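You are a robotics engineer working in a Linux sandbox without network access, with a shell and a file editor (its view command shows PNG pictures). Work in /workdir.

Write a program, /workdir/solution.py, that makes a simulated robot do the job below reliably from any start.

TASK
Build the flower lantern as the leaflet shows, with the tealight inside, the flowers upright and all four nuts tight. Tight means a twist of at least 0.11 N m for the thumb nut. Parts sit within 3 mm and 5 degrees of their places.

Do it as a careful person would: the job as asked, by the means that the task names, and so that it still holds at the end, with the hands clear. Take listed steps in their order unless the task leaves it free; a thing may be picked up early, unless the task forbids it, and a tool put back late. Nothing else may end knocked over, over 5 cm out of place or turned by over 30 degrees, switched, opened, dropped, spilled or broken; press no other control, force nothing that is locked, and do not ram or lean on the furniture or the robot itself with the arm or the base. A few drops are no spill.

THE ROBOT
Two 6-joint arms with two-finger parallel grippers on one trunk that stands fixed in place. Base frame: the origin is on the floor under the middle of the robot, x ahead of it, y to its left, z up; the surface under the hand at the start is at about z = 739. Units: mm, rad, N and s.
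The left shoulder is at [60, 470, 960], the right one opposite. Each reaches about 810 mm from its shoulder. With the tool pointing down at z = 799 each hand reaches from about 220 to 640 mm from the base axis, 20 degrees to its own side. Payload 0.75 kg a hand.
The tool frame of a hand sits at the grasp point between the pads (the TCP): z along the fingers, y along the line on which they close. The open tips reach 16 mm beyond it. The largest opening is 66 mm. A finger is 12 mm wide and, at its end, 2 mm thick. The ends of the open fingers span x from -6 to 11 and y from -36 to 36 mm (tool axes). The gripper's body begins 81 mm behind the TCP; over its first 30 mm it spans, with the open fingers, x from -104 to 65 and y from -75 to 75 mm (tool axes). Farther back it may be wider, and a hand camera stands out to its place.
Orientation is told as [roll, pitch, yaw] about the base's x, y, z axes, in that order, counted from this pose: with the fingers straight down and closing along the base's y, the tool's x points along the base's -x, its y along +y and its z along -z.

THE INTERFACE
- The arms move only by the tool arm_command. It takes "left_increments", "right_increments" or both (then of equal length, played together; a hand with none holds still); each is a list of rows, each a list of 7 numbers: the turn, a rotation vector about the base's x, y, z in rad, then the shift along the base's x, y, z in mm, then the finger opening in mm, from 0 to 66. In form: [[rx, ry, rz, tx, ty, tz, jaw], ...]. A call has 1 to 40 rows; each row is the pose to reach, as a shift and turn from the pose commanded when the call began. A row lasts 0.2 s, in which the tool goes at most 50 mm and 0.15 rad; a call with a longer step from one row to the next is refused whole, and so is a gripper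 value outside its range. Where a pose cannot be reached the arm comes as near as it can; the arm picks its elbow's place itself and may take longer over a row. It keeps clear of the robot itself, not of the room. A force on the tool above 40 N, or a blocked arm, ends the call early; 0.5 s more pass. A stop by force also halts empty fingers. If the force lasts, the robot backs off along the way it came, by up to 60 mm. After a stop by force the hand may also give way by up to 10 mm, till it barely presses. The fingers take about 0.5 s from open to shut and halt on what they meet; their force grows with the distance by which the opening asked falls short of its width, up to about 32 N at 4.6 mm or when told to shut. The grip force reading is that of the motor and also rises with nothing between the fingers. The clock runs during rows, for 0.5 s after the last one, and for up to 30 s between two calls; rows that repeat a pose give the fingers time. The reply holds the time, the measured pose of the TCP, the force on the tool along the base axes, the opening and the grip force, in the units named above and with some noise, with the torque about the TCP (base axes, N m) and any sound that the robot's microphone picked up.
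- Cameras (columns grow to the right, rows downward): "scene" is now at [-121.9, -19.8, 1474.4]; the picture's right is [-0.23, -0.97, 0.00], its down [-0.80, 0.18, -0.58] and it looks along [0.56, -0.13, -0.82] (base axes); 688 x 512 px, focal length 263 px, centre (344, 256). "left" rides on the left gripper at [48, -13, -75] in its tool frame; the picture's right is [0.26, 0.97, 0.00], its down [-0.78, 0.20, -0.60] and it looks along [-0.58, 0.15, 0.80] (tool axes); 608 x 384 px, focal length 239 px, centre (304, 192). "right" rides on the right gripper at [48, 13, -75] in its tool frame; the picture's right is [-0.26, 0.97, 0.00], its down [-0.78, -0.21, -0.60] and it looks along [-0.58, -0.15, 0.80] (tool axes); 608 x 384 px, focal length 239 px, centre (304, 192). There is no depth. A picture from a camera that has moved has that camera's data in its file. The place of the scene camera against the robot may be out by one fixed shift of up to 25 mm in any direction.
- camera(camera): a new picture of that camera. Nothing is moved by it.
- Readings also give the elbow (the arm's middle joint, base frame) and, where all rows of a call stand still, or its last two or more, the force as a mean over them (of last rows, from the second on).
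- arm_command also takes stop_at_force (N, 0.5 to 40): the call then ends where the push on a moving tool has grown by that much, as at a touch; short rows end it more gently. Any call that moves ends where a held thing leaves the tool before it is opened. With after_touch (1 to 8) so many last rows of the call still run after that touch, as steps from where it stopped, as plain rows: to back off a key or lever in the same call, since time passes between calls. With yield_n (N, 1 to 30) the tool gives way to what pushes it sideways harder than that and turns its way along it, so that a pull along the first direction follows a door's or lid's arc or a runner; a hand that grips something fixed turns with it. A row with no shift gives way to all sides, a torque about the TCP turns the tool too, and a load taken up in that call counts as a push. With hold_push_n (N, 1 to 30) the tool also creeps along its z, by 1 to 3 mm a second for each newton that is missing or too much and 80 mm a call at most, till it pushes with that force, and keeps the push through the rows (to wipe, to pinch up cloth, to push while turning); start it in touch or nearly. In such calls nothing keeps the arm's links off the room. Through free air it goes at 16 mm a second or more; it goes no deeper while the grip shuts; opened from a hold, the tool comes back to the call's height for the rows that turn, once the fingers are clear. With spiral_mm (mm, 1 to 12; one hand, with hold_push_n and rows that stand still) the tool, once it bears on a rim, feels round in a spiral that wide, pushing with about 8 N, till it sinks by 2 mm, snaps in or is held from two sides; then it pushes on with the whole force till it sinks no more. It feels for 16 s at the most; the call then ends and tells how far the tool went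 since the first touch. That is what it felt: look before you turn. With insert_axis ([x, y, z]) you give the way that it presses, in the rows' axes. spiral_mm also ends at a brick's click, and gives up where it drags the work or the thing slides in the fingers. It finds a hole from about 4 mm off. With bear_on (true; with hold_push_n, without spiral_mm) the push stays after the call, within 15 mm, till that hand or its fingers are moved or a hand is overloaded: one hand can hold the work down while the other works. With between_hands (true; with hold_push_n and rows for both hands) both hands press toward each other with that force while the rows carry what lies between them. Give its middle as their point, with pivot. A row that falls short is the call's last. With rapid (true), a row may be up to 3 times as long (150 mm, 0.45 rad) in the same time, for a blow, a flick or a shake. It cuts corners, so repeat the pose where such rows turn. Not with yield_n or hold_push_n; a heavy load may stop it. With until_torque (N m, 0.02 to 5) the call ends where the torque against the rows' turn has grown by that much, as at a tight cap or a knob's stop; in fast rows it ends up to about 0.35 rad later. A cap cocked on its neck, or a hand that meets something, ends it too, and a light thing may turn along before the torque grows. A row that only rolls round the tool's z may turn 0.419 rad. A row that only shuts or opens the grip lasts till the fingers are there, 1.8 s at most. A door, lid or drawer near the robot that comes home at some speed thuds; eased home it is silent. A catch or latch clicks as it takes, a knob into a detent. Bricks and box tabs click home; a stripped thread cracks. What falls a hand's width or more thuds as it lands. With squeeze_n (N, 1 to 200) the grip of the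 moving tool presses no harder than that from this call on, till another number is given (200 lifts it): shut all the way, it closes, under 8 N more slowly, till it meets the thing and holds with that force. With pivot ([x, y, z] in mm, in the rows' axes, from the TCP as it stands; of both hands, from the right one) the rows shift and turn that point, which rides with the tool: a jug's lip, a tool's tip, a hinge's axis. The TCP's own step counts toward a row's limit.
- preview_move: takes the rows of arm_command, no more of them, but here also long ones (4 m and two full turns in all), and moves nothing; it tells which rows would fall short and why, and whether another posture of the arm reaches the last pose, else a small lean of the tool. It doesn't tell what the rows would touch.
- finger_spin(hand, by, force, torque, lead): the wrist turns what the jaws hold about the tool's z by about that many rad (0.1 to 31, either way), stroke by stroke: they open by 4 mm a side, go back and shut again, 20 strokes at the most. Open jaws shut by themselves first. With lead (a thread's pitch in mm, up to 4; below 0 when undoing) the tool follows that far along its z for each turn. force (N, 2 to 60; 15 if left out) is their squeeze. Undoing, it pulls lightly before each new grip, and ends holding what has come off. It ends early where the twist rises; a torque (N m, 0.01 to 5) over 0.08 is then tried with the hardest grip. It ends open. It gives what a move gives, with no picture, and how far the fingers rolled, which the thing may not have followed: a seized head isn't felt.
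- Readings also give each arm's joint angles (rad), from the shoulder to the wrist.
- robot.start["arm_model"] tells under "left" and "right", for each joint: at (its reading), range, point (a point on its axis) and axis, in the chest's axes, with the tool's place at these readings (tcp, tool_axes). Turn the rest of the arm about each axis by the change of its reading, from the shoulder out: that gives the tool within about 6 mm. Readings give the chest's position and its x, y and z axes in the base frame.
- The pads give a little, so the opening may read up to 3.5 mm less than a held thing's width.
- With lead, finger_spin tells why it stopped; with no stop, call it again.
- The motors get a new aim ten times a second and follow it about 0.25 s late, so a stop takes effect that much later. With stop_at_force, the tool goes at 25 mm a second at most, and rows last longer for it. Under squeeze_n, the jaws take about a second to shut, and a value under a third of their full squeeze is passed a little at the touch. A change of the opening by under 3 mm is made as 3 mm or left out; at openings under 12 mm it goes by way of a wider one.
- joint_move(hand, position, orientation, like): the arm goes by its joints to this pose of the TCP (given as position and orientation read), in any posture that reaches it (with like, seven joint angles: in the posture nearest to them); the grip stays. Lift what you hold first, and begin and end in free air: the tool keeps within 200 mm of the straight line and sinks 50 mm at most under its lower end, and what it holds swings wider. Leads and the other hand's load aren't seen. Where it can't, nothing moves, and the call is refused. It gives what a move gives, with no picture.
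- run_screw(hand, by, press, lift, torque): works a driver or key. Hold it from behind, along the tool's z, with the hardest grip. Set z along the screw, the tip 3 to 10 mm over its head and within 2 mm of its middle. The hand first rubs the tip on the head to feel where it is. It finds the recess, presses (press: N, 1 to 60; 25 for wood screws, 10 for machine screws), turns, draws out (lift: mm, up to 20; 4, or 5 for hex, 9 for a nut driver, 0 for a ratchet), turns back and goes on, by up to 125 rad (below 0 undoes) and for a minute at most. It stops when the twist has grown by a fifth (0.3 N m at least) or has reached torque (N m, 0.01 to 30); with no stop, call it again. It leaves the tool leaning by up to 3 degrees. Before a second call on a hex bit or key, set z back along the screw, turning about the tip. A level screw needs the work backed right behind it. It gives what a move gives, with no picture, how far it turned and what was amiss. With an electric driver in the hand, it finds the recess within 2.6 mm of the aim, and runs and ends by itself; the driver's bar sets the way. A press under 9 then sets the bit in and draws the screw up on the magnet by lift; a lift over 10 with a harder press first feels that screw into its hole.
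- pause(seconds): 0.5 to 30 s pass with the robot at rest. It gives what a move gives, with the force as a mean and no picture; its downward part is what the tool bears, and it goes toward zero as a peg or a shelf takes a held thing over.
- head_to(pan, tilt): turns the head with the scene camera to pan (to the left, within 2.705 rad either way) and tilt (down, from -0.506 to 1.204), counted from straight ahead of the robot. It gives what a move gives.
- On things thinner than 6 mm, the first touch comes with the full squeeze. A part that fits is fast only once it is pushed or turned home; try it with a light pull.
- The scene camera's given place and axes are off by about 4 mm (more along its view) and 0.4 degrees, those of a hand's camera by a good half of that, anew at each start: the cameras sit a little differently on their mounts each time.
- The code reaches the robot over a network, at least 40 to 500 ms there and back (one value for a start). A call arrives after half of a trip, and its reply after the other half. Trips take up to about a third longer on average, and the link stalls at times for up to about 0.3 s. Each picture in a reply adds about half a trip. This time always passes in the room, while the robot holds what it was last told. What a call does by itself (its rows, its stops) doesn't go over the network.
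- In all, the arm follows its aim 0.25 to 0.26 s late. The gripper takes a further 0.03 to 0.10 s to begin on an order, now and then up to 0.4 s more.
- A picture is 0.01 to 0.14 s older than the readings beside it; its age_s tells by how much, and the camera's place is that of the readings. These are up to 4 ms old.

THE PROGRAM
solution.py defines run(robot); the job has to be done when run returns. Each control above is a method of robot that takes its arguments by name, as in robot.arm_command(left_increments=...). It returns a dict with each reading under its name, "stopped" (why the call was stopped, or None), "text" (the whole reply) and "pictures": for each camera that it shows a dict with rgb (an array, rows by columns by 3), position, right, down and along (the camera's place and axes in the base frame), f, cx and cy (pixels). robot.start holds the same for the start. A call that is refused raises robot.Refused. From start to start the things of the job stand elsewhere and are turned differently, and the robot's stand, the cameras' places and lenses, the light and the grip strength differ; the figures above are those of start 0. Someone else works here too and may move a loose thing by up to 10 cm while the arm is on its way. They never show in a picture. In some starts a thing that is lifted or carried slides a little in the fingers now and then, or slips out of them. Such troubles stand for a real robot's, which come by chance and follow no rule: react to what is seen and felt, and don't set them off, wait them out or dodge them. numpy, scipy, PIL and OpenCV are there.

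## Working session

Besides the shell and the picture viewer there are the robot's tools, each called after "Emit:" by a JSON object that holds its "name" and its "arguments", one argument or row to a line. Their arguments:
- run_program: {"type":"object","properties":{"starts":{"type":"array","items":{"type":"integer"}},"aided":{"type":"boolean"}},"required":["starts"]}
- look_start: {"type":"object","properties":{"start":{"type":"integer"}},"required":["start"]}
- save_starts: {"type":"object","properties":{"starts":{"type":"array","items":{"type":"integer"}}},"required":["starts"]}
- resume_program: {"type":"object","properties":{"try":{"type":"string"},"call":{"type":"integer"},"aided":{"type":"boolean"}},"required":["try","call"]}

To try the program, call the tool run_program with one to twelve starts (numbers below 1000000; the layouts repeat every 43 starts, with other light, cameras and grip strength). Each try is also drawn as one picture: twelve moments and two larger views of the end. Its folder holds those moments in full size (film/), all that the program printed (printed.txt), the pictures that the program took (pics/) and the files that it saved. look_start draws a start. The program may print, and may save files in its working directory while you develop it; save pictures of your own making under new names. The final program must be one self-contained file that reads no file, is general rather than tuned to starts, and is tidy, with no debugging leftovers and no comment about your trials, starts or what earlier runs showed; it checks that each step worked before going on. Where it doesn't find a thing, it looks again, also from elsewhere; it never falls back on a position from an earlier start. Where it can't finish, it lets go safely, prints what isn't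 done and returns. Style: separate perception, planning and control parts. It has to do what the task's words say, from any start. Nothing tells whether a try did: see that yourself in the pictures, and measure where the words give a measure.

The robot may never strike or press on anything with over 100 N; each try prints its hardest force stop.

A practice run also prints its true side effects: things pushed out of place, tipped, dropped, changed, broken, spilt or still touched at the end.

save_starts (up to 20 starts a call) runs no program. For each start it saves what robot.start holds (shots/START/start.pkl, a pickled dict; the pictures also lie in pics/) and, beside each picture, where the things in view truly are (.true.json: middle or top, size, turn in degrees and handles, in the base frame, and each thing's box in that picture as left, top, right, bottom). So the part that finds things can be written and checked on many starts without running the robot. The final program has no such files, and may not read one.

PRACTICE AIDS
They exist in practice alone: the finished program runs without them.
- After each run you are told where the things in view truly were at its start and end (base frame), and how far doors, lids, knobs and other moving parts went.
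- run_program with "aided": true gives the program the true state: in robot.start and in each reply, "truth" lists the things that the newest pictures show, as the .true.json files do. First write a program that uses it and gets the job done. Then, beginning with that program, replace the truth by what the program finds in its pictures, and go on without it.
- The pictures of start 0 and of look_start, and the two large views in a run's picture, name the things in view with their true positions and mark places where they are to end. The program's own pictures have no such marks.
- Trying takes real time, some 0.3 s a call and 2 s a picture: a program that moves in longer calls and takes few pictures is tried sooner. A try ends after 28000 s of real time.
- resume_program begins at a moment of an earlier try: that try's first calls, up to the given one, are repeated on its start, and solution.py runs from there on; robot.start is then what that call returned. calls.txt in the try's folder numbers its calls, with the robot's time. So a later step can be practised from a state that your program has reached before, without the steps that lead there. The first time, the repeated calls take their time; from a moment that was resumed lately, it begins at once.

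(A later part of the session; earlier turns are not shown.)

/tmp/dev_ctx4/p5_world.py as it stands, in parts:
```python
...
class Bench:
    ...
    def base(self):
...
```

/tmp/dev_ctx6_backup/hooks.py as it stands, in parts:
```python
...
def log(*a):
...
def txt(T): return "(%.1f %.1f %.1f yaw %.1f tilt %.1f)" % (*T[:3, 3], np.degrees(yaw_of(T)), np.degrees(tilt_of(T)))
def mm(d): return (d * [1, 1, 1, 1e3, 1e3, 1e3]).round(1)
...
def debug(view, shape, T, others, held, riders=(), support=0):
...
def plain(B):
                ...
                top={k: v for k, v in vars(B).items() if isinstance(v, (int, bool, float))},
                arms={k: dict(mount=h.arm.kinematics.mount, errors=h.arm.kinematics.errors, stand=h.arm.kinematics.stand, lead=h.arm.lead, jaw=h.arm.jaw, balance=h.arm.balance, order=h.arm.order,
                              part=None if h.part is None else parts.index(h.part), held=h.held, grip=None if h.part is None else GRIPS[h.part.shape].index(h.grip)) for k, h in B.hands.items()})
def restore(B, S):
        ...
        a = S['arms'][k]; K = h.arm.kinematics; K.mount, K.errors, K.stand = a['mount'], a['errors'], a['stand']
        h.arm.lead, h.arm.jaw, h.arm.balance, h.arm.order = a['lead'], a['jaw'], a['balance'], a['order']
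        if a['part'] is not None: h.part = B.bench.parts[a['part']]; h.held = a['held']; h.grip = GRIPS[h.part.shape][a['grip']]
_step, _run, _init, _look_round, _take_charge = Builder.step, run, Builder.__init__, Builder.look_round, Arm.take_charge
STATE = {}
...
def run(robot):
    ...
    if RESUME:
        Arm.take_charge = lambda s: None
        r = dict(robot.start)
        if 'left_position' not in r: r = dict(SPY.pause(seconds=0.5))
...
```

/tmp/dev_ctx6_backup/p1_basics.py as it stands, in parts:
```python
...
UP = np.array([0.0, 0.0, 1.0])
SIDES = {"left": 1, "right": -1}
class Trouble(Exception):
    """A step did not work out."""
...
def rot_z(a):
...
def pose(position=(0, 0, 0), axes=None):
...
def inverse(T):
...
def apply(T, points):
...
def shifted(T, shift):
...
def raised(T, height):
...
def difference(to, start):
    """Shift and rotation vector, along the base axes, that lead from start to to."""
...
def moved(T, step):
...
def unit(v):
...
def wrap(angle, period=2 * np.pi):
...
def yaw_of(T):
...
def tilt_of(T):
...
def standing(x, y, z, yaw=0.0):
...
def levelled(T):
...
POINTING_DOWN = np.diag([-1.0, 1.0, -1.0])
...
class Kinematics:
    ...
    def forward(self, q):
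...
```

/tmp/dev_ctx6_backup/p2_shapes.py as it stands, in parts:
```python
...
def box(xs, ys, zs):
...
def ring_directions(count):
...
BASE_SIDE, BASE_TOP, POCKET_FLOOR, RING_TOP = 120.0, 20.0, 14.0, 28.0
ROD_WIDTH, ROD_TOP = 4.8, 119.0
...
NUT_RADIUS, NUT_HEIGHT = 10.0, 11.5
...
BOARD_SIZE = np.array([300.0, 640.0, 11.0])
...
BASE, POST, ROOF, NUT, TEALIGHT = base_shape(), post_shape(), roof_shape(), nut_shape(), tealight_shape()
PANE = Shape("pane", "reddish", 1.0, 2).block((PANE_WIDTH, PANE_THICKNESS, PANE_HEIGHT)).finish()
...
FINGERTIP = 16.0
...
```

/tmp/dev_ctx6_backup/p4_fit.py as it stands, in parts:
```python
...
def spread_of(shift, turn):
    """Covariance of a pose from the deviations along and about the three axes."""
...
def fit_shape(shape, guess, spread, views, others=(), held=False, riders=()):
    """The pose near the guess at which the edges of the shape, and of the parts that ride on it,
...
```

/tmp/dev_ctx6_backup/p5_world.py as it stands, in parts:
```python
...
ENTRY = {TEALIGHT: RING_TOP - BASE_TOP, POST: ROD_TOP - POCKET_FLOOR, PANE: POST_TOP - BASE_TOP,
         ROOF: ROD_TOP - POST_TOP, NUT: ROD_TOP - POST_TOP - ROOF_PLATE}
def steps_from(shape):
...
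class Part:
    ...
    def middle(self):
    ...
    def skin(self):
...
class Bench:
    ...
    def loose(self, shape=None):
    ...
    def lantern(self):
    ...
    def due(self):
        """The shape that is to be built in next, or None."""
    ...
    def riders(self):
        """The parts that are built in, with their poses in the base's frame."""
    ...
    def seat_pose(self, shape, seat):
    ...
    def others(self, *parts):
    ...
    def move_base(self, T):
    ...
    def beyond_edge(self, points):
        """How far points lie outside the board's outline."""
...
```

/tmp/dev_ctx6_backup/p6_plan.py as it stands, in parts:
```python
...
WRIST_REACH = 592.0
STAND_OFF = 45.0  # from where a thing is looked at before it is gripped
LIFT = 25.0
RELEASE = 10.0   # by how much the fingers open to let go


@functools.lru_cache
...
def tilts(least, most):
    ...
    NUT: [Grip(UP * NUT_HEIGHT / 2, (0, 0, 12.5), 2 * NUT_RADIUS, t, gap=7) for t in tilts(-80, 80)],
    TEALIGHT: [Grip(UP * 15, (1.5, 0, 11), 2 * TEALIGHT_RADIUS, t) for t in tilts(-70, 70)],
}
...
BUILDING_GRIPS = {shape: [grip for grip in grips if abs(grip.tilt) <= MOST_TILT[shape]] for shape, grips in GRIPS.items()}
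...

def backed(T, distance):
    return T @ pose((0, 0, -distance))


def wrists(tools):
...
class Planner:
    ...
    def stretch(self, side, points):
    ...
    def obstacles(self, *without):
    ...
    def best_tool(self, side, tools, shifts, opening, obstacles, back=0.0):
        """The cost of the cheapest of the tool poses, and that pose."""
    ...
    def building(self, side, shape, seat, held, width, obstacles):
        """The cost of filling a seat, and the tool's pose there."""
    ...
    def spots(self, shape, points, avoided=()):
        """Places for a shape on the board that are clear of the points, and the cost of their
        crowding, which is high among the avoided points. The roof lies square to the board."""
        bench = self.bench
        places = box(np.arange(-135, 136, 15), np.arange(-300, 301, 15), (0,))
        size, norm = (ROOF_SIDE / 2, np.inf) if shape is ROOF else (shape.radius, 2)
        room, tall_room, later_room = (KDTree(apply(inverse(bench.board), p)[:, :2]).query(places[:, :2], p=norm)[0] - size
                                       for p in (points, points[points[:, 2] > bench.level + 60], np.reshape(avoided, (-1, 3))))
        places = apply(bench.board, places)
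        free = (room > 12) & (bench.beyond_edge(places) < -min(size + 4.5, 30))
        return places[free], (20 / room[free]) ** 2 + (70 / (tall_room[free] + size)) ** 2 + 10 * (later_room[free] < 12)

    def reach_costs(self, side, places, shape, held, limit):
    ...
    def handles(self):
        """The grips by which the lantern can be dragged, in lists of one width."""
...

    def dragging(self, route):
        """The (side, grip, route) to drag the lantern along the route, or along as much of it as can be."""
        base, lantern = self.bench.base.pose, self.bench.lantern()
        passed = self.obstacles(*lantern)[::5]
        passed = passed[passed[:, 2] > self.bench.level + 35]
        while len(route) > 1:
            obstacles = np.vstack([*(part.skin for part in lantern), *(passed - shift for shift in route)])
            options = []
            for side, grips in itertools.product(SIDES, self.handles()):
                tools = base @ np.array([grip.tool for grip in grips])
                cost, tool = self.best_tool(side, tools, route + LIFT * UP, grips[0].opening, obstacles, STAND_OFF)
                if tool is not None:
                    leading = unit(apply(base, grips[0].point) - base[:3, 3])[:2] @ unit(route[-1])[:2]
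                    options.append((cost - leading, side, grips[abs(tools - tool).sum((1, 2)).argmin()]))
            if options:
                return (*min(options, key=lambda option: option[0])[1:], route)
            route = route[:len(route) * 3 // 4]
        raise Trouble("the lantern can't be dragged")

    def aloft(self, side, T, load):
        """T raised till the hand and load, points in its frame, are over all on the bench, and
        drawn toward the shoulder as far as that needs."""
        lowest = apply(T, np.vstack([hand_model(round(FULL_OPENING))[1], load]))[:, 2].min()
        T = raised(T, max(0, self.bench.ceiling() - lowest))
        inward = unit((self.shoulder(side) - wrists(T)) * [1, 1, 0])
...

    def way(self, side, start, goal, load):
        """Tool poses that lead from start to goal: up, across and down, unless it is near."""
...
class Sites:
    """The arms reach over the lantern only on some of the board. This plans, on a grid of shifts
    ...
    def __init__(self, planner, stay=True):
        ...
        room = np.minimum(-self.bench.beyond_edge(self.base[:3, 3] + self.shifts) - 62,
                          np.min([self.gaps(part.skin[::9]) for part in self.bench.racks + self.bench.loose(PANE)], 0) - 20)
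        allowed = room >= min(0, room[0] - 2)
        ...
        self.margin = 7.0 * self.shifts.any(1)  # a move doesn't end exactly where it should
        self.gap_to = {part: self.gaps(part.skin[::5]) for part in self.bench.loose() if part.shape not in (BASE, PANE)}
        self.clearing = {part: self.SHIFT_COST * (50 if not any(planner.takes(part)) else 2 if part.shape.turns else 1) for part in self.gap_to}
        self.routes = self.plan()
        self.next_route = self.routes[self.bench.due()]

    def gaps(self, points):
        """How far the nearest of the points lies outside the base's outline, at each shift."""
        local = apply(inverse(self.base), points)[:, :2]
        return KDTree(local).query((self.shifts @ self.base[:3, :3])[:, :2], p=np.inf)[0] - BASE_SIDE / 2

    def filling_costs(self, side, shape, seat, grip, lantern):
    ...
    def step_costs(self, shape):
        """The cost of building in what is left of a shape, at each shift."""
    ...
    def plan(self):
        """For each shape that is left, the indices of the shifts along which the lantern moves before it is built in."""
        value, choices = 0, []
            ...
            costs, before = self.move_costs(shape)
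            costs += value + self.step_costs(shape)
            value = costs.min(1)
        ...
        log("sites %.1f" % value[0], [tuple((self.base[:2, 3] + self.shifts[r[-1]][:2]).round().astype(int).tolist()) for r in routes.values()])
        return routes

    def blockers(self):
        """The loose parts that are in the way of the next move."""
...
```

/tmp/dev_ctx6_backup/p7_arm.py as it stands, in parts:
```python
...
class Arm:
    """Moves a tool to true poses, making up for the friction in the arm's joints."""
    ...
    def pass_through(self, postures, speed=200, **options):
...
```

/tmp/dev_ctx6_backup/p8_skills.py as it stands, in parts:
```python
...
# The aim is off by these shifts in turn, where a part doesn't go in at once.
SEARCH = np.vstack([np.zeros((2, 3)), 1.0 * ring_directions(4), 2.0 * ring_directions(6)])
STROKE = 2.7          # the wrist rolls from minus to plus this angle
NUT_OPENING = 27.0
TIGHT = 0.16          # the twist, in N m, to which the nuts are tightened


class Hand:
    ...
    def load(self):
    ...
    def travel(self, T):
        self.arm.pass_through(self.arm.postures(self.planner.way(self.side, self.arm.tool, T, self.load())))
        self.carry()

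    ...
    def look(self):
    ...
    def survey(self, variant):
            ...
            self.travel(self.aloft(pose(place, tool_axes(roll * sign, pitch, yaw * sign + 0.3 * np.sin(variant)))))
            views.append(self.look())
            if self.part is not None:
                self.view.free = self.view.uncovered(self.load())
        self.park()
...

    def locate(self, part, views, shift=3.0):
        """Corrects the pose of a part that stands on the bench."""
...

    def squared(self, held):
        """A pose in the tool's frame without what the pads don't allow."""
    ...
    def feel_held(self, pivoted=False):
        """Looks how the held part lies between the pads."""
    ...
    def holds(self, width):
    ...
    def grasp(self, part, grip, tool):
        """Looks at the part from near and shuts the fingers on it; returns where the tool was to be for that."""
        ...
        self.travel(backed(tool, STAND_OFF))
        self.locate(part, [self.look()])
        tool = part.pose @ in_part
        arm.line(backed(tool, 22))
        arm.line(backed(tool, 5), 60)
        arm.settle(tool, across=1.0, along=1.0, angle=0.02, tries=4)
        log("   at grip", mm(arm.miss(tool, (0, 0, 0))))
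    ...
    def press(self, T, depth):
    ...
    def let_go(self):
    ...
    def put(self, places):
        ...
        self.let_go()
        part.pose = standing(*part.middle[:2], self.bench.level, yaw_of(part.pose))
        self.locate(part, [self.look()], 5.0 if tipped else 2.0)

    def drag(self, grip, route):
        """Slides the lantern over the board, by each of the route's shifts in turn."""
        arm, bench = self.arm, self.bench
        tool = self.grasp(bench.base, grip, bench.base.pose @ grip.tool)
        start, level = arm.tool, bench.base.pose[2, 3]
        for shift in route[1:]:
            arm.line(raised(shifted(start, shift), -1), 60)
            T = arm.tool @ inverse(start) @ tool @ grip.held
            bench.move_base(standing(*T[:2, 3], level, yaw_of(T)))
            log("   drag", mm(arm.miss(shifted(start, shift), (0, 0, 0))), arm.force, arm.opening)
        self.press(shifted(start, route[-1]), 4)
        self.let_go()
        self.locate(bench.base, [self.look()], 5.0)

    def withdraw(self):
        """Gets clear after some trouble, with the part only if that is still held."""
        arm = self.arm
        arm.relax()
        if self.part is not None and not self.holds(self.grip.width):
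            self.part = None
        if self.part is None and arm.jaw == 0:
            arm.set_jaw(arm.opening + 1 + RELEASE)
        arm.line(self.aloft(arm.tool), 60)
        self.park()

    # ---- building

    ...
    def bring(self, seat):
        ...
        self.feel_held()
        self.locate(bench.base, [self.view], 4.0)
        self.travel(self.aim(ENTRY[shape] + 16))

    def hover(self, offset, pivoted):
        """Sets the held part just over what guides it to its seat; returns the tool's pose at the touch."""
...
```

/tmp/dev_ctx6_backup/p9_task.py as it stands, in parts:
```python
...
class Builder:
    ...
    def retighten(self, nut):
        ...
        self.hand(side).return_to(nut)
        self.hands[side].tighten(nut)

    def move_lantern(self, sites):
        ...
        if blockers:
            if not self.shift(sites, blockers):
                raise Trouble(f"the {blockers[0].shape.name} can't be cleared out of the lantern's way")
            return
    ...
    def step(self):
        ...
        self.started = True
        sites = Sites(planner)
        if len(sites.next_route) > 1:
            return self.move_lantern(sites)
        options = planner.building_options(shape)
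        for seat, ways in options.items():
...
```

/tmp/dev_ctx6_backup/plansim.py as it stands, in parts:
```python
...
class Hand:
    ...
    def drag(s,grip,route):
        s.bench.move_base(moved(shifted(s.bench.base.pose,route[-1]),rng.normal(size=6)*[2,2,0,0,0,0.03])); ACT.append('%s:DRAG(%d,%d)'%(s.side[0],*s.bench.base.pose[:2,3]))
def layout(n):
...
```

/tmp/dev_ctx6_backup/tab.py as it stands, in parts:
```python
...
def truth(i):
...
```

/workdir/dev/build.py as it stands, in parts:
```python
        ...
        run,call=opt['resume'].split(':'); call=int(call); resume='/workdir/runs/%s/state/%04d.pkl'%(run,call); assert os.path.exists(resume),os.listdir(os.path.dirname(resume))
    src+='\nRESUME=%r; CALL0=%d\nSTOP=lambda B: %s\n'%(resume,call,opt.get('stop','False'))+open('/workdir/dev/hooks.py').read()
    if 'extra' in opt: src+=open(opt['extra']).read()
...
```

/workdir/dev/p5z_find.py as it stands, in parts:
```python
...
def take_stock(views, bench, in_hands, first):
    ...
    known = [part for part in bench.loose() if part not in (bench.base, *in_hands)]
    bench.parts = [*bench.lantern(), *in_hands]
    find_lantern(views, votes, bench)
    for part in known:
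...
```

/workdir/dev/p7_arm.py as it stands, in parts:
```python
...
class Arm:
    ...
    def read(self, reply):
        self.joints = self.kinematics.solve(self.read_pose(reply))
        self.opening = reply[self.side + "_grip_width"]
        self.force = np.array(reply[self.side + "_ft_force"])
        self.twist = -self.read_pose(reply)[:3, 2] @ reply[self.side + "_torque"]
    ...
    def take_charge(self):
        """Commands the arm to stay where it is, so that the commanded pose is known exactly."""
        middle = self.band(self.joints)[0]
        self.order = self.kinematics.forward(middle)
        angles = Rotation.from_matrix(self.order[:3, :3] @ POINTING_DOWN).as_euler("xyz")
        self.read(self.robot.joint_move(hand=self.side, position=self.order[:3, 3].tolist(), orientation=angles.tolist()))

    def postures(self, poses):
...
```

```bash
cd /workdir; python3 - <<'E'
from dev.sub import sub
sub('p5z_find.py',"    bench.parts = [*bench.lantern(), *in_hands]\n","    bench.parts = [part for part in bench.lantern() if part.shape is not NUT or part.tight] + in_hands\n")
s=open('dev/p8_skills.py').read()
s=s.replace('''SEARCH = np.vstack([np.zeros((2, 3)), 1.0 * ring_directions(4), 2.0 * ring_directions(6)])
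STROKE = 2.7          # the wrist rolls from minus to plus this angle
NUT_OPENING = 27.0
TIGHT = 0.16          # the twist, in N m, to which the nuts are tightened
''','''SEARCH = np.vstack([np.zeros((2, 3)), 1.2 * ring_directions(4), 2.2 * ring_directions(6) @ rot_z(0.5), 3.2 * ring_directions(6)])
STROKE = 2.7          # the wrist rolls from minus to plus this angle
FREE_RUN = 36.0       # a nut that is set on its rod turns at least this far before it meets the roof
NUT_OPENING = 27.0
TIGHT = 0.19          # the twist, in N m, to which the nuts are tightened; the wrist's friction is part of it
''')
s=s.replace("self.arm.pass_through(self.arm.postures(self.planner.way(self.side, self.arm.tool, T, self.load())))","self.arm.follow(self.planner.way(self.side, self.arm.tool, T, self.load()))")
a=s.index('    def locate(self'); b=s.index('    def squared')
s=s[:a]+'''    def locate(self, part, shift=3.0):
        """Corrects, by the last view, the pose of a part that stands on the bench."""
        if part is self.bench.base:
            return self.locate_lantern(shift)
        flat = tilt_of(part.pose) < 0.1 and part.shape is not PANE and self.bench.beyond_edge(part.pose[:3, 3]) < -2
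        lean = 0.003 if flat else 0.03 if part.shape.turns else 0.08
        spread = spread_of([shift, shift, 0.5 if flat else 1.2], [lean, lean, shift / max(part.shape.radius, 40)])
        fit = fit_shape(part.shape, levelled(part.pose) if flat else part.pose, spread, [self.view], self.bench.others(part))
        log("   locate", part.shape.name, txt(fit.pose), mm(difference(fit.pose, part.pose)), "%.2f %d" % (fit.support, fit.seen))
        debug(self.view, part.shape, fit.pose, self.bench.others(part), False, (), fit.support)
        if fit.seen > 60:
            if fit.support < 0.5:
                raise Trouble(f"the {part.shape.name} is not where it was")
            part.pose = fit.pose

    def locate_lantern(self, shift, pivot=None, swing=0.0):
        """Corrects the lantern's pose by the last view; it may have swung about a pivot."""
        bench = self.bench
        guesses = swung(bench.base.pose, bench.base.pose[:3, 3] if pivot is None else pivot, swing)
        fit = fit_lantern(guesses, spread_of([shift, shift, max(0.5, shift / 4)], [0.003, 0.003, shift / 80]), [self.view], bench)
        debug(self.view, BASE, fit.pose, bench.others(*bench.lantern()), False, bench.riders(), fit.support)
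        if fit.seen > 60:
            if fit.support < 0.47:
                raise Trouble("the lantern is not where it was")
            bench.move_base(fit.pose)

'''+s[b:]
s=s.replace('''        self.locate(part, [self.look()])
        tool = part.pose @ in_part''','''        self.look()
        self.locate(part)
        tool = part.pose @ in_part''').replace("across=1.0, along=1.0, angle=0.02, tries=4)","across=1.0, along=1.0, angle=0.02)")
s=s.replace('''        self.locate(part, [self.look()], 5.0 if tipped else 2.0)
''','''        self.look()
        self.locate(part, 5.0 if tipped else 2.0)
''')
a=s.index('    def drag(self'); b=s.index('    def withdraw')
s=s[:a]+'''    def drag(self, grip, route):
        """Slides the lantern over the board, by each of the route's shifts in turn, watching how it swings."""
        arm, bench = self.arm, self.bench
        tool = self.grasp(bench.base, grip, bench.base.pose @ grip.tool)
        handle = apply(bench.base.pose, grip.point)
        in_tool, start, origin = apply(inverse(tool), handle), arm.tool, bench.base.pose[:3, 3]
        bench.move_base(shifted(bench.base.pose, (apply(start, in_tool) - handle) * [1, 1, 0]))
        for shift in route[1:]:
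            step = (origin + shift - bench.base.pose[:3, 3]) * [1, 1, 0]
            goal = shifted(arm.tool, apply(trailing(bench.base.pose, grip, step), grip.point) - apply(bench.base.pose, grip.point))
            goal = pose([*goal[:2, 3], start[2, 3] - 1], start[:3, :3])
            if self.planner.stretch(self.side, wrists(goal)) > WRIST_REACH + 5:
                break
            arm.line(goal, 60, bearing=True)
            T, handle = trailing(bench.base.pose, grip, step), apply(arm.tool, in_tool)
            bench.move_base(shifted(T, (handle - apply(T, grip.point)) * [1, 1, 0]))
            log("   drag", mm(arm.miss(goal, (0, 0, 0))), arm.force, arm.opening)
            if grip.width == ROD_WIDTH:
                self.look()
                self.locate_lantern(3.0, handle, 0.4)
        self.press(pose([*arm.tool[:2, 3], start[2, 3]], arm.tool[:3, :3]), 3)
        self.let_go()
        self.look()
        self.locate_lantern(5.0, handle, 0.4)

'''+s[b:]
s=s.replace('''        self.locate(bench.base, [self.view], 4.0)
''','''        self.locate_lantern(4.0)
''')
a=s.index('    def hover(self')
s=s[:a]+'''    def hover(self, entry, offset, pivoted):
        """Sets the held part just over the height at which something guides it to its seat; returns the
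        tool's pose at the touch."""
        arm, guided = self.arm, entry < ENTRY[self.part.shape]
        arm.line(self.aim(entry + 6), 25, guided)
        self.feel_held(pivoted)
        self.locate_lantern(1.5)
        if self.part.shape is NUT:
            self.held = pose(self.held[:3, 3], self.grip.held[:3, :3])
        over = shifted(self.aim(entry + 3), offset)
        arm.line(over, 20, guided)
        arm.settle(over, self.held[:3, 3], across=0.7, tries=3, bearing=guided)
        log("   above", mm(arm.miss(over, self.held[:3, 3])), arm.force, arm.bias * 1e3)
        return raised(over, -3)

    def feed(self, entry, offsets):
        """Sets the held part into what guides it from a height over its seat on, searching if it lands on the rim."""
        for k, offset in enumerate(offsets):
            left = self.press(self.hover(entry, offset, k > 0), 7)
            log("   in %.1f" % left, self.arm.force)
            if left < -3.7 and (self.arm.force[2] < 9 or entry < 10):
                return
            self.arm.line(self.aim(entry + 11), 30, bearing=True)
        raise Trouble(f"the {self.part.shape.name} doesn't go in")

    def lower(self):
        """Leads the held part down to its seat."""
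        arm, shape = self.arm, self.part.shape
        if ENTRY[shape] > 30:
            arm.line(self.aim(ENTRY[shape] - 30), 30, bearing=True)
            arm.line(self.aim(18), 45, bearing=True)
            log("   down", mm(arm.miss(self.aim(18), self.held[:3, 3])), arm.force)
        if shape is POST:
            self.feed(BASE_TOP - POCKET_FLOOR, 0.6 * SEARCH[:12])
        for depth in (4, 6, 8):
            left = self.press(self.aim(0), depth)
            log("   seat %.1f" % left, arm.force)
            if left < 2.0:
                break
            if depth < 8:
                arm.line(raised(arm.tool, 6), 30, bearing=True)

    def build(self, seat):
        """Builds in the held part."""
        part, bench = self.part, self.bench
        self.bring(seat)
        if part.shape is NUT:
            return self.screw_on(seat)
        self.feed(ENTRY[part.shape], SEARCH)
        self.lower()
        self.let_go()
        part.seat, part.pose = seat, bench.seat_pose(part.shape, seat)
        try:
            self.look()
            self.locate_lantern(2.0)
            seen = look_at_seat(part.shape, seat, [self.view], bench, bench.others(part))
            if seen is None or seen.seat is None:
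                raise Trouble(f"the {part.shape.name} doesn't sit in its place")
        except Trouble:
            part.seat = None
            raise

    # ---- the nuts

    def screw_on(self, seat):
        """Starts the held nut on its rod, and screws it down."""
        arm, nut = self.arm, self.part
        for offset in SEARCH:
            left = self.press(self.hover(ENTRY[NUT], offset, False), 7)
            log("   on rod %.1f" % left, arm.force)
            turned = STROKE - arm.joints[5]
            arm.roll(turned)
            arm.relax()
            self.feel_held()
            height = nut.pose[2, 3] - self.bench.seat_pose(NUT, seat)[2, 3]
            log("   height %.1f" % height)
            if height < ENTRY[NUT] - 2.2:
                self.part, nut.seat, nut.pose = None, seat, raised(self.bench.seat_pose(NUT, seat), height)
                return self.screw_down(nut, turned)
            arm.line(self.aim(ENTRY[NUT] + 11), 30, bearing=True)
            arm.roll(-STROKE - arm.joints[5])
        raise Trouble("the nut doesn't go on its rod")

    def over_nut(self, nut, axes):
        """The tool's pose to turn a nut, with the fingertips clear of the roof."""
        plate = self.bench.seat_pose(NUT, nut.seat)[2, 3]
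        return pose([*nut.pose[:2, 3], max(plate + 3.5, nut.pose[2, 3] + 2) + FINGERTIP], axes)

    def return_to(self, nut):
        """Brings the open fingers round a nut that is on its rod."""
        grip = BUILDING_GRIPS[NUT][0]
        tool = self.planner.building(self.side, NUT, nut.seat, grip.held, grip.width, self.planner.obstacles(nut))[1]
        axes = rot_z(self.arm.postures([tool])[0][5] - STROKE) @ tool[:3, :3]
        self.arm.jaw = NUT_OPENING + 4
        self.travel(raised(self.over_nut(nut, axes), 25))
        self.look()
        self.locate_lantern(3.0)
        self.arm.line(raised(self.over_nut(nut, axes), 14), 30)
        self.arm.settle(raised(self.over_nut(nut, axes), 10), across=1.0)
        self.arm.line(raised(self.over_nut(nut, axes), 2), 30)

    def regrip(self, nut):
        """Opens, rolls back and shuts on the nut again; returns its gap over the roof."""
        arm, bench = self.arm, self.bench
        arm.set_jaw(NUT_OPENING)
        views = [self.look()]
        arm.roll(-STROKE - arm.joints[5])
        fit = fit_shape(NUT, nut.pose, spread_of([1.5, 1.5, 1], [0.002, 0.002, 1e-4]), [*views, self.look()], bench.others(nut))
        gap = fit.pose[2, 3] - bench.seat_pose(NUT, nut.seat)[2, 3]
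        log("   nut gap %.2f" % gap, mm(difference(fit.pose, nut.pose))[:3], "%.2f" % fit.support, apply(inverse(arm.tool), fit.pose[:3, 3]))
        debug(self.view, NUT, fit.pose, (), False, (), fit.support)
        if fit.support < 0.4:
            raise Trouble("the nut isn't seen on its rod")
        bench.move_base(shifted(bench.base.pose, (fit.pose - nut.pose)[:3, 3] * [1, 1, 0]))
        nut.pose = levelled(fit.pose)
        tool = self.over_nut(nut, rot_z(yaw_of(arm.tool @ pose(axes=POINTING_DOWN))) @ POINTING_DOWN)
        miss = arm.miss(tool, (0, 0, 12))
        if np.hypot(*miss[:2]) > 1.5 or abs(miss[2]) > 1.5 or np.hypot(*miss[3:5]) > 0.025:
            arm.settle(tool, (0, 0, 12), across=1.0, along=1.2, angle=0.016)
            log("   settled", mm(miss), mm(arm.miss(tool, (0, 0, 12))))
        arm.set_jaw(0)
        if not self.holds(2 * NUT_RADIUS):
            raise Trouble("the grip missed the nut")
        return gap

    def stroke(self, free):
        """Turns the gripped nut, briskly by as much as it is known to run free and then step by step,
        till it resists or the wrist's stroke ends; tells whether it resists."""
        arm = self.arm
        if free > 0.3 and arm.roll(min(free, STROKE - arm.joints[5]), until_torque=0.12):
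            return True
        while arm.joints[5] < STROKE - 0.1:
            arm.roll(0.15)
            log("   step q6 %.2f" % arm.joints[5], "%.2f" % arm.twist, arm.force)
            if arm.twist > 0.095:
                return True
        return False

    def tighten(self):
        """Twists the gripped nut, pressing on it so that the lantern doesn't turn along; tells whether it is tight."""
        arm, twists = self.arm, [0.0]
        for k in range(14):
            arm.roll(0.025, sink=0.7 * (k < 8))
            twists.append(arm.twist)
            log("   more q6 %.2f" % arm.joints[5], "%.2f" % arm.twist, arm.force)
            if min(twists[-2:]) > TIGHT or max(twists[-3:]) < 0.07 and k > 2:
                break
        return min(twists[-2:]) > TIGHT or np.median(twists[-5:]) > 0.8 * TIGHT

    def screw_down(self, nut, turned=None):
        """Screws down a nut round which the fingers are, and which has been turned by that much, if that is known."""
        arm = self.arm
        for _ in range(14):
            gap = self.regrip(nut)
            begin = arm.joints[5]
            free = 2 * STROKE * (gap > 1.8) if turned is None else FREE_RUN - turned
            nut.tight = self.stroke(free) and self.tighten()
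            turned = turned and turned + arm.joints[5] - begin
            log("   turned", turned, arm.twist, arm.force, nut.tight)
            if nut.tight:
                break
            arm.relax()
            nut.pose = raised(nut.pose, -0.6)
        self.let_go()
        self.look()
        self.locate_lantern(4.0, nut.pose[:3, 3], 0.75)
        if not nut.tight:
            raise Trouble("the nut doesn't get tight")
'''
open('dev/p8_skills.py','w').write(s)
sub('p9_task.py','self.hands[side].tighten(nut)','self.hands[side].screw_down(nut)')
sub('hooks.py','lead=h.arm.lead','bias=h.arm.bias'); sub('hooks.py',"h.arm.lead, h.arm.jaw, h.arm.balance, h.arm.order = a['lead'],","h.arm.bias, h.arm.jaw, h.arm.balance, h.arm.order = a['bias'],")
sub('hooks.py',"        Arm.take_charge = lambda s: None\n","        Arm.take_charge = lambda s: _take_charge(s) if STATE else None\n")
E
```

```text
(no output)
```

```bash
cd /workdir; python3 - <<'E'
from dev.sub import sub
sub('p7_arm.py','''        self.opening = reply[self.side + "_grip_width"]
''','''        self.angles = list(reply[self.side + "_joint angles"])
        self.opening = reply[self.side + "_grip_width"]
''')
sub('p7_arm.py','''        middle = self.band(self.joints)[0]
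        self.order = self.kinematics.forward(middle)
        angles = Rotation.from_matrix(self.order[:3, :3] @ POINTING_DOWN).as_euler("xyz")
        self.read(self.robot.joint_move(hand=self.side, position=self.order[:3, 3].tolist(), orientation=angles.tolist()))
''','''        self.order = self.kinematics.forward(self.band(self.joints)[0])
        position, orientation = self.order[:3, 3], Rotation.from_matrix(self.order[:3, :3] @ POINTING_DOWN).as_euler("xyz")
        try:
            self.read(self.robot.joint_move(hand=self.side, position=position.tolist(), orientation=orientation.tolist(), like=self.angles))
        except self.robot.Refused as refusal:
            print(f"The {self.side} arm keeps its command: {refusal}")
''')
sub('p6_plan.py','''def backed(T, distance):''','''def trailing(T, grip, step):
    """The pose of the base at T once it has been dragged by step; held by a round rod, it swings into line."""
    for _ in range(8):
        swing = np.cross(T[:3, :3] @ grip.point, step / 8)[2] / BASE_GYRATION ** 2 if grip.width == ROD_WIDTH else 0.0
        T = standing(*(T[:3, 3] + step / 8), yaw_of(T) + swing)
    return T


def backed(T, distance):''')
sub('p6_plan.py','''RELEASE = 10.0   # by how much the fingers open to let go
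''','''RELEASE = 10.0    # by how much the fingers open to let go
BASE_GYRATION = 50.0  # the radius at which the board's friction on the base acts
''')
s=open('dev/p6_plan.py').read()
a=s.index('    def dragging(self'); b=s.index('    def aloft(self')
s=s[:a]+'''    def dragging(self, route):
        """The (side, grip, route) to drag the lantern along the route, or along as much of it as can be."""
        base, lantern = self.bench.base.pose, self.bench.lantern()
        own, passed = self.obstacles(*self.bench.others(*lantern)), self.obstacles(*lantern)[::5]
        own, passed = (points[points[:, 2] > self.bench.level + 35] for points in (own, passed))
        while len(route) > 1:
            options = []
            for grips in self.handles():
                poses = list(itertools.accumulate(np.diff(route, axis=0), lambda T, step: trailing(T, grips[0], step), initial=base))
                shifts = np.array([apply(T, grips[0].point) for T in poses]) - apply(base, grips[0].point)
                swing = np.ptp(np.unwrap([yaw_of(T) for T in poses]))
                leading = unit(base[:2, :3] @ grips[0].point) @ unit(route[-1, :2])
                obstacles = np.vstack([own, *(np.vstack([passed, apply(T @ inverse(base), own[::5])]) - shift for T, shift in zip(poses, shifts))])
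                tools = base @ np.array([grip.tool for grip in grips])
                for side in SIDES if swing < 1.9 else ():
                    cost, tool = self.best_tool(side, tools, shifts + LIFT * UP, grips[0].opening, obstacles, STAND_OFF)
                    if tool is not None:
                        options.append((cost - leading + 2 * swing ** 2, side, grips[abs(tools - tool).sum((1, 2)).argmin()]))
            if options:
                return (*min(options, key=lambda option: option[0])[1:], route)
            route = route[:len(route) * 3 // 4]
        raise Trouble("the lantern can't be dragged")

'''+s[b:]
s=s.replace('''np.min([self.gaps(part.skin[::9]) for part in self.bench.racks + self.bench.loose(PANE)], 0) - 20)''','''np.min([self.gaps(part.skin[::9], True) for part in self.bench.racks + self.bench.loose(PANE)], 0) - 20)''')
s=s.replace('''{part: self.gaps(part.skin[::5]) for part''','''{part: self.gaps(part.skin[::5], part.shape is POST) for part''')
s=s.replace('''    def gaps(self, points):
        """How far the nearest of the points lies outside the base's outline, at each shift."""
        local = apply(inverse(self.base), points)[:, :2]
        return KDTree(local).query((self.shifts @ self.base[:3, :3])[:, :2], p=np.inf)[0] - BASE_SIDE / 2
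''','''    def gaps(self, points, swinging=False):
        """How far the nearest of the points lies outside the base's outline, at each shift."""
        tree, shifts = KDTree(apply(inverse(self.base), points)[:, :2]), (self.shifts @ self.base[:3, :3])[:, :2]
        gaps = tree.query(shifts, p=np.inf)[0] - BASE_SIDE / 2
        return np.minimum(gaps, tree.query(shifts)[0] - BASE.radius + 10) if swinging else gaps
''')
s=s.replace('''        self.routes = self.plan()
''','''        self.cost, self.routes = self.plan()
''').replace('''        """For each shape that is left, the indices of the shifts along which the lantern moves before it is built in."""''','''        """The cost of what is left and, for each shape, the indices of the shifts along which the lantern moves before it."""''').replace("        return routes\n\n    def blockers","        return value[0], routes\n\n    def blockers")
open('dev/p6_plan.py','w').write(s)
sub('plansim.py','''        s.bench.move_base(moved(shifted(s.bench.base.pose,route[-1]),rng.normal(size=6)*[2,2,0,0,0,0.03])); ACT.append('%s:DRAG(%d,%d)'%(s.side[0],*s.bench.base.pose[:2,3]))''','''        T=T0=s.bench.base.pose
        for st in np.diff(route,axis=0): T=trailing(T,grip,st)
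        s.bench.move_base(moved(T,rng.normal(size=6)*[2,2,0,0,0,0.03])); ACT.append('%s:DRAG(%d,%d,%d)'%(s.side[0],*s.bench.base.pose[:2,3],np.degrees(wrap(yaw_of(T)-yaw_of(T0)))))''')
E
export OMP_NUM_THREADS=1 OPENBLAS_NUM_THREADS=1; (python3 dev/plansim.py -m 6 8 10 22 1 > /tmp/a.txt 2>&1 & python3 dev/plansim.py -m 25 29 28 35 2 > /tmp/b.txt 2>&1; wait); cat /tmp/a.txt /tmp/b.txt | cut -c1-300; ls /tmp/map*
```

```text
6 (475,80) (525,80) l:roo(0,0) l:DRAG(406,100,39) T PPPP r:nut(30,-30) l:nut(40,-40) !!!! the nut can't be cleared out of the lantern's way
      (452.00 -32.00 750.25 yaw 90.00 tilt 0.00) takes 8 alone 13 rough [('l', -60), ('r', 60)]
      (533.11 7.27 750.40 yaw 0.00 tilt 0.00) takes 0 alone 4 rough [('l', -60), ('r', 60)]
      (611.18 -217.76 750.40 yaw 0.00 tilt 0.00) takes 4 alone 8 rough [('r', -60), ('r', 60)]
      (460.00 -226.00 750.25 yaw -160.00 tilt 0.00) takes 9 alone 9 rough [('r', -60), ('r', 60)] UNDONE 39s
8 (475,80) (525,80) l:nut(0,0) r:nut(0,0) l:DRAG(427,143,5) l:tea(20,20) T PPPP r:nut(20,-20) r:nut(30,-30) l:DRAG(387,-110,0) FFFF R r:nut(5,-5) N r:nut(20,-20) N l:nut(28,60) r:DRAG(404,-162,0) N l:nut(20,-20) N   57s
10 (475,80) (510,63) l:DRAG(468,142,-10) T PPPP l:nut(0,0) r:nut(30,-30) r:nut(30,-30) r:DRAG(413,-177,0) FFFF l:roo(5,5) R l:nut(0,0) N l:nut(0,0) N l:nut(7,-50) N r:nut(20,-20) N   50s
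22 (425,-70) (475,-70) l:tea(0,0) !!!! the roof can't be cleared out of the lantern's way
      (314.00 27.00 750.40 yaw 4.00 tilt 0.00) takes 56 alone 56 rough [('l', 0), ('r', 30)] UNDONE 6s
1 (475,-20) (424,1) l:pos(15,15) l:tea(24,50) T PPPP r:DRAG(402,-99,0) FFFF R N N l:nut(0,0) N l:nut(10,-10) N   36s
25 (475,80) (526,44) l:DRAG(466,123,-8) T PPPP l:nut(10,-10) l:nut(40,-40) !!!! the nut can't be cleared out of the lantern's way
      (356.18 172.24 750.40 yaw 0.00 tilt 0.00) takes 10 alone 10 rough [('l', -60), ('r', 60)]
      (339.02 139.81 750.40 yaw 0.00 tilt 0.00) takes 11 alone 11 rough [('l', -60), ('r', 60)]
      (607.00 -218.00 751.25 yaw -135.00 tilt 0.00) takes 9 alone 12 rough [('r', -60), ('r', 60)]
      (351.00 -210.00 750.25 yaw -1.00 tilt 0.00) takes 9 alone 9 rough [('l', -60), ('r', 60)] UNDONE 29s
29 (475,80) (525,80) r:nut(10,-10) l:roo(0,0) l:DRAG(405,99,39) T PPPP r:nut(0,0) r:nut(0,0) r:nut(20,-20) !!!! the nut can't be cleared out of the lantern's way
      (444.43 -221.64 750.40 yaw 0.00 tilt 0.00) takes 9 alone 9 rough [('r', -60), ('r', 60)]
      (490.28 -220.95 750.40 yaw 0.00 tilt 0.00) takes 9 alone 9 rough [('r', -60), ('r', 60)]
      (465.00 -119.00 750.25 yaw 164.00 tilt 0.00) takes 9 alone 9 rough [('l', -60), ('r', 60)]
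      (608.08 -219.05 750.40 yaw 0.00 tilt 0.00) takes 4 alone 8 rough [('r', -60), ('r', 60)] UNDONE 44s
28 (475,30) (525,30) r:nut(0,0) r:DRAG(403,13,-39) l:DRAG(443,75,-36) l:DRAG(484,97,-15) l:DRAG(403,-1,7) r:DRAG(403,-60,32) l:DRAG(405,1,7) l:DRAG(444,79,-23) l:DRAG(462,80,-19) l:DRAG(405,2,5) r:DRAG(406,-56,31) l:DRAG(404,5,8) l:DRAG(444,82,-25) r:DRAG(405,2,0) l:DRAG(465,79,-9) l:DRAG(407,0,0) r
35 (425,30) (478,129) l:roo(0,0) r:nut(0,0) l:DRAG(337,-10,15) l:DRAG(339,88,37) r:nut(0,0) r:DRAG(339,-52,5) l:DRAG(341,29,1) r:DRAG(340,-50,2) l:DRAG(338,30,1) r:DRAG(339,-49,1) l:DRAG(338,11,0) r:DRAG(336,-46,-1) l:DRAG(355,8,-14) r:DRAG(357,-52,8) l:DRAG(341,7,15) l:DRAG(385,65,31) l:DRAG(342,27
2 (425,-20) (462,-32) l:DRAG(342,27,26) r:tea(11,-30) T P P P r:DRAG(341,-13,0) P FFFF R N N N r:nut(30,-30) N   32s
/tmp/map1.png
/tmp/map2.png
/tmp/map23.png
/tmp/map42.png
```

```bash
cd /workdir; python3 -c "
import cv2,numpy as np
a=[cv2.imread('/tmp/map%d.png'%k) for k in (1,2)]
print([x.shape for x in a]); w=min(x.shape[1] for x in a)
cv2.imwrite('/tmp/m.png',np.vstack([x[:300,:w] for x in a]))"; python3 - <<'E'
import sys; sys.path.insert(0,'/workdir/dev')
from tab import truth
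for n in (28,35,22):
    print(n,[(t['name'][:14],[round(c) for c in t['centre']],t['tilt']) for t in truth(n) if 'post' not in t['name'] and 'centre' in t])
E
```

```text
[(300, 1920, 3), (300, 1920, 3)]
28 [('lantern base', [525, 30, 810], 0), ('battery tealig', [634, -105, 767], 29), ('lantern roof', [359, 224, 771], 0), ('flower pane', [545, -90, 793], 2), ('flower pane', [545, -146, 793], 2), ('flower pane', [545, -202, 793], 2), ('flower pane', [545, -258, 793], 2), ('thumb nut', [362, -16, 756], 0), ('thumb nut', [611, 66, 757], 0), ('thumb nut', [477, -284, 756], 0), ('thumb nut', [362, -269, 756], 0)]
35 [('lantern base', [478, 129, 810], 0), ('battery tealig', [585, -48, 766], 28), ('lantern roof', [304, 78, 771], 0), ('flower pane', [495, -90, 793], 2), ('flower pane', [495, -146, 793], 2), ('flower pane', [495, -202, 793], 2), ('flower pane', [495, -258, 793], 2), ('thumb nut', [455, -60, 756], 0), ('thumb nut', [399, -124, 756], 0), ('thumb nut', [379, -203, 756], 0), ('thumb nut', [325, -217, 756], 0), ('lantern making', [425, 30, 752], 0)]
22 [('lantern base', [475, -70, 810], 0), ('battery tealig', [409, 71, 769], 0), ('lantern roof', [314, 27, 771], 0), ('flower pane', [495, -190, 793], 2), ('flower pane', [495, -246, 793], 2), ('flower pane', [495, -302, 793], 2), ('flower pane', [495, -358, 793], 2), ('thumb nut', [293, -367, 756], 0), ('thumb nut', [306, -250, 756], 0), ('thumb nut', [422, -309, 756], 0), ('thumb nut', [374, -367, 756], 0), ('lantern making', [425, -70, 752], 0)]
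```

View /tmp/m.png

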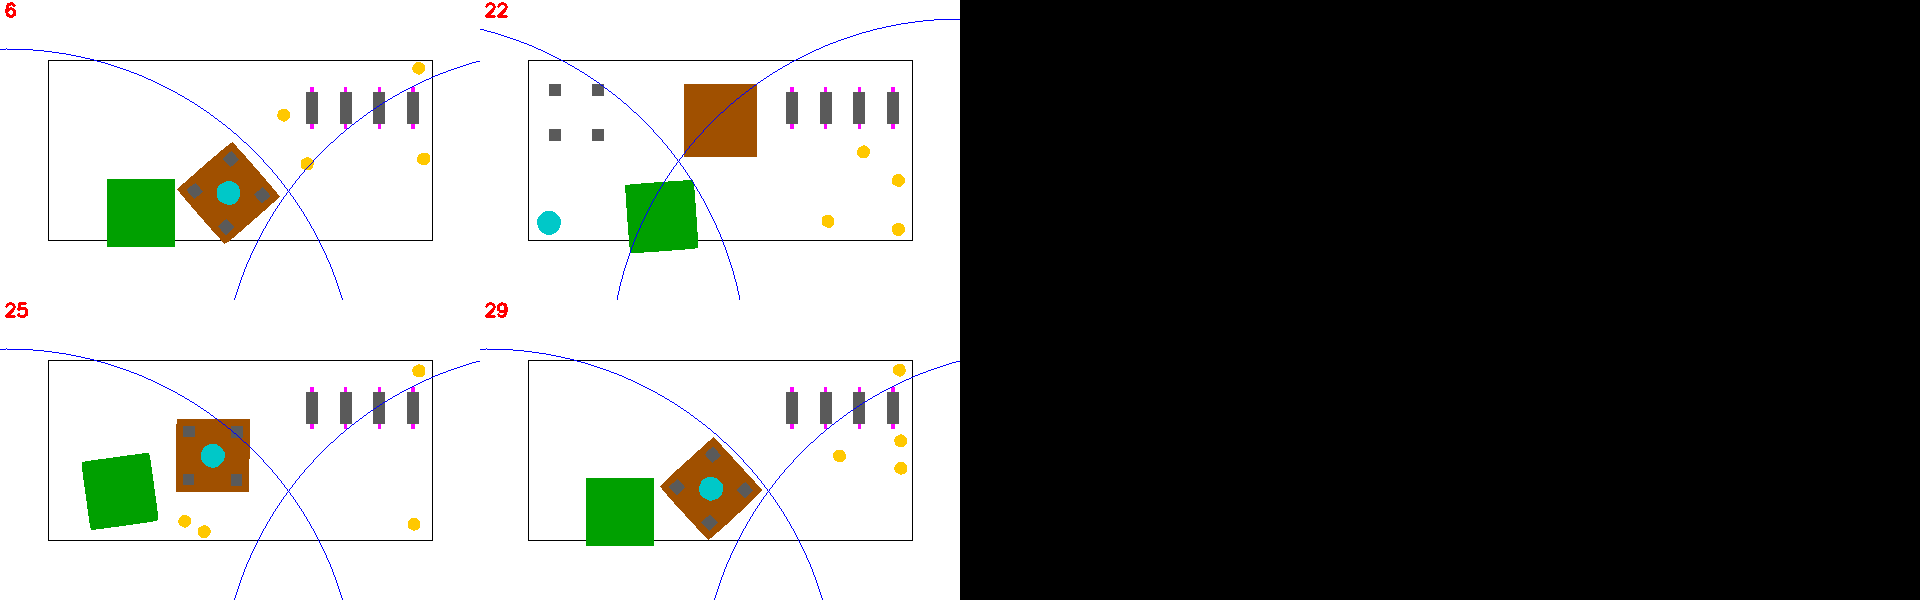

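```bash
cd /workdir; python3 -c "
import cv2,numpy as np,glob
ims=[cv2.imread(glob.glob('shots/%d/pics/*scene.png'%n)[0]) for n in (6,28,35,22)]
ims=[i[60:400,40:660] for i in ims]
cv2.imwrite('/tmp/m.png',np.vstack([np.hstack(ims[:2]),np.hstack(ims[2:])]))"
```

```text
(no output)
```

View /tmp/m.png

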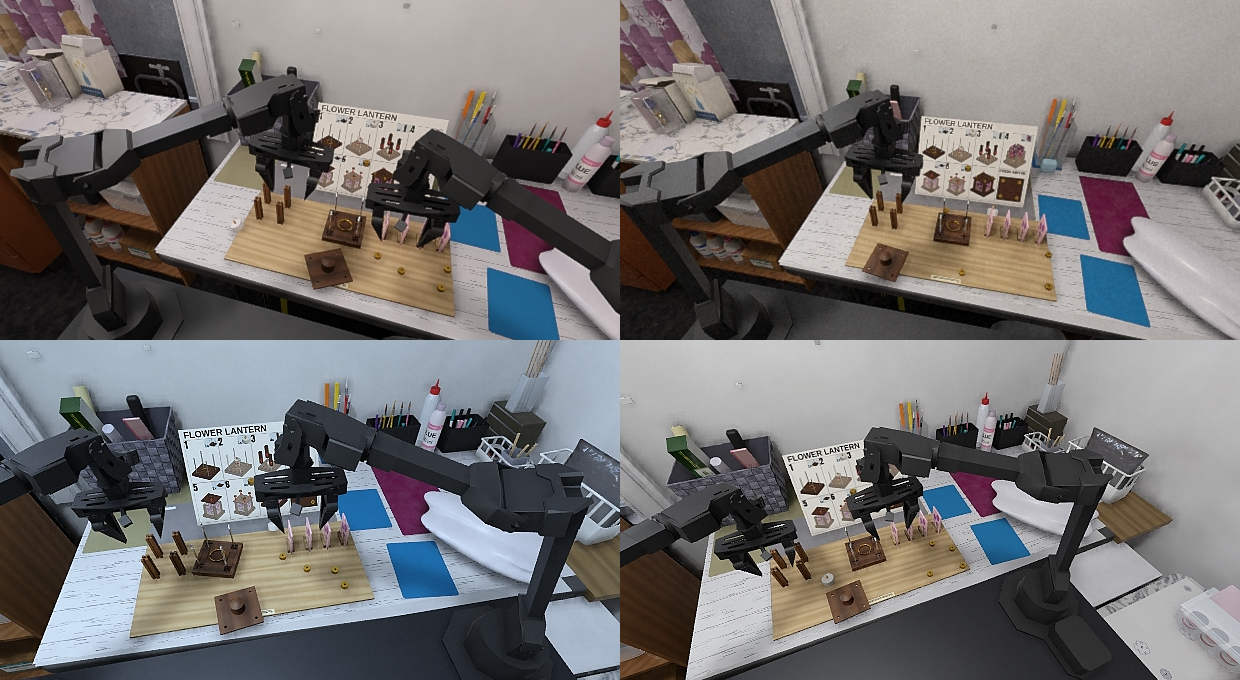

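```bash
cd /workdir; python3 - <<'E'
from dev.sub import sub
sub('p6_plan.py','''        """Places for a shape on the board that are clear of the points, and the cost of their
        crowding, which is high among the avoided points. The roof lies square to the board."""
        bench = self.bench
        places = box(np.arange(-135, 136, 15), np.arange(-300, 301, 15), (0,))
''','''        """Places for a shape that are clear of the points, and the cost of their crowding, which is high among
        the avoided points. The roof lies square to the board; round things may also stand just beside it."""
        bench = self.bench
        places = box(np.arange(-135, 136, 15), np.arange(-300, 301, 15), (0,))
        if not shape.turns:
            beside = BOARD_SIZE[1] / 2 + shape.radius + 30
            places = np.vstack([places, box(np.arange(-120, 61, 15), (-beside, beside), (-BOARD_SIZE[2],))])
''')
sub('p6_plan.py','''        places = apply(bench.board, places)
        free = (room > 12) & (bench.beyond_edge(places) < -min(size + 4.5, 30))
        return places[free], (20 / room[free]) ** 2 + (70 / (tall_room[free] + size)) ** 2 + 10 * (later_room[free] < 12)
''','''        off_board, places = places[:, 2] < 0, apply(bench.board, places)
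        free = (room > 12) & (off_board | (bench.beyond_edge(places) < -min(size + 4.5, 30)))
        costs = (20 / room.clip(1)) ** 2 + (70 / (tall_room + size).clip(1)) ** 2 + 10 * (later_room < 12) + 2 * off_board
        return places[free], costs[free]
''')
sub('p6_plan.py','for t in tilts(-70, 70)],','for t in tilts(-90, 90)],')
sub('p8_skills.py','part.pose = standing(*part.middle[:2], self.bench.level, yaw_of(part.pose))','part.pose = standing(*part.middle[:2], places[0][2, 3], yaw_of(part.pose))')
sub('p9_task.py','''            if not self.shift(sites, blockers):
''','''            sizes = sorted({part.shape.radius for part in blockers}, reverse=True)
            if not any(self.shift(sites, [part for part in blockers if part.shape.radius == size]) for size in sizes):
''')
sub('p9_task.py','''        sites = Sites(planner)
        if len''','''        sites = Sites(planner)
        if sites.hopeless():
            raise Trouble(f"the {shape.name} is out of the hands' reach")
        if len''')
sub('p6_plan.py','''        self.cost, self.routes = self.plan()
''','''        self.costs = {shape: self.step_costs(shape) for shape in steps_from(self.bench.due())}
        self.routes = self.plan()
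''')
sub('p6_plan.py','''"""The cost of what is left and, for each shape, the indices of the shifts along which the lantern moves before it."""''','''"""For each shape that is left, the indices of the shifts along which the lantern moves before it is built in."""''')
sub('p6_plan.py','costs += value + self.step_costs(shape)','costs += value + self.costs[shape]')
sub('p6_plan.py','''        return value[0], routes
''','''        return routes

    def hopeless(self):
        return self.costs[self.bench.due()].min() >= 1000
''')
E
sed -n '/def step_costs/,/def hems_in/p' dev/p6_plan.py | tail -5; bash /tmp/ps.sh 6 8 10 22 28 25 29 35 2 1
```

```text
                table = np.minimum(table, fetching[:, None] + filling)
        orders = itertools.permutations(range(len(seats)))
        return np.min([table[range(len(seats)), order].sum(0) for order in orders], 0).clip(max=1000) + self.cramped

    def hems_in(self, part):
6 l:roo(0,0) l:D(406,100,39) T PPPP r:n(0,0) r:n(0,0) r:n(10,-10) r:D(403,-121,0) FFFF l:roo(0,0) R NNN r:n(10,-10) N   40s
8 r:n(20,-20) l:D(423,140,5) l:tea(20,20) T PPPP r:n(0,0) r:n(0,0) r:D(403,-138,0) FFFF l:roo(0,0) R NNN l:n(28,60) N   34s
10 l:D(469,141,-10) T PPPP r:n(0,0) r:n(0,0) r:n(20,-20) r:D(386,-152,0) FFFF l:roo(0,0) R NN l:n(7,-50) N r:n(20,-20) N   35s
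22 l:roo(0,0) l:tea(0,0) T r:D(355,9,3) PPPP r:D(353,-72,0) FFFF R NNNN   30s
28 r:n(0,0) r:D(402,9,-39) l:D(444,70,-35) l:D(464,89,-7) l:D(406,12,-8) l:D(487,93,-2) l:D(385,15,-1) l:D(483,97,4) l:D(402,17,1) l:D(403,79,31) r:D(404,3,8) l:D(442,82,-25) l:D(463,81,-20) l:D(400,22,2) l:D(403,82,-32) l:D(462,102,5) l:D(406,6,34) r:D(404,-53,31) l:D(404,9,7) l:roo(0,0) l:D(401,129,0) l:D(444,90,32) l:D(405,13
25 l:D(466,123,-8) T PPPP r:n(0,0) l:n(10,-10) r:n(0,0) l:D(408,-133,0) FFFF l:roo(0,0) R NN l:n(0,0) N r:n(10,-10) N   38s
29 l:roo(0,0) r:n(10,-10) l:D(404,100,39) T PPPP F l:D(525,300,2) l:roo(0,0) l:D(484,260,-27) r:n(0,0) r:n(0,0) r:n(10,-10) !!!! the roof can't be cleared out of the lantern's way
      (370.77 34.55 750.40 yaw 0 tilt 0) takes 52 alone 52 rough [('l', 0), ('r', 30)] UNDONE 30s
35 l:roo(0,0) r:n(0,0) l:D(334,-11,15) l:D(353,89,35) r:n(0,0) r:D(355,-50,9) l:D(354,10,1) r:D(356,-50,0) l:D(356,14,-1) r:D(356,-46,-1) l:D(355,14,2) r:D(354,-47,0) l:D(351,10,-1) r:D(354,-50,1) l:D(353,14,0) r:D(355,-47,0) l:D(353,17,0) r:D(353,-41,0) l:D(359,21,1) r:D(339,-40,-12) l:D(339,18,10) r:D(337,-40,3) l:D(335,21,0) 
2 l:D(343,29,26) r:tea(11,-30) T PPPP r:D(340,-30,0) FFFF R NNNN   28s
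1 l:pos(15,15) l:tea(24,50) T PPPP r:n(0,0) r:D(408,-97,0) FFFF R NN l:n(5,-5) N l:n(10,-10) N   30s
```

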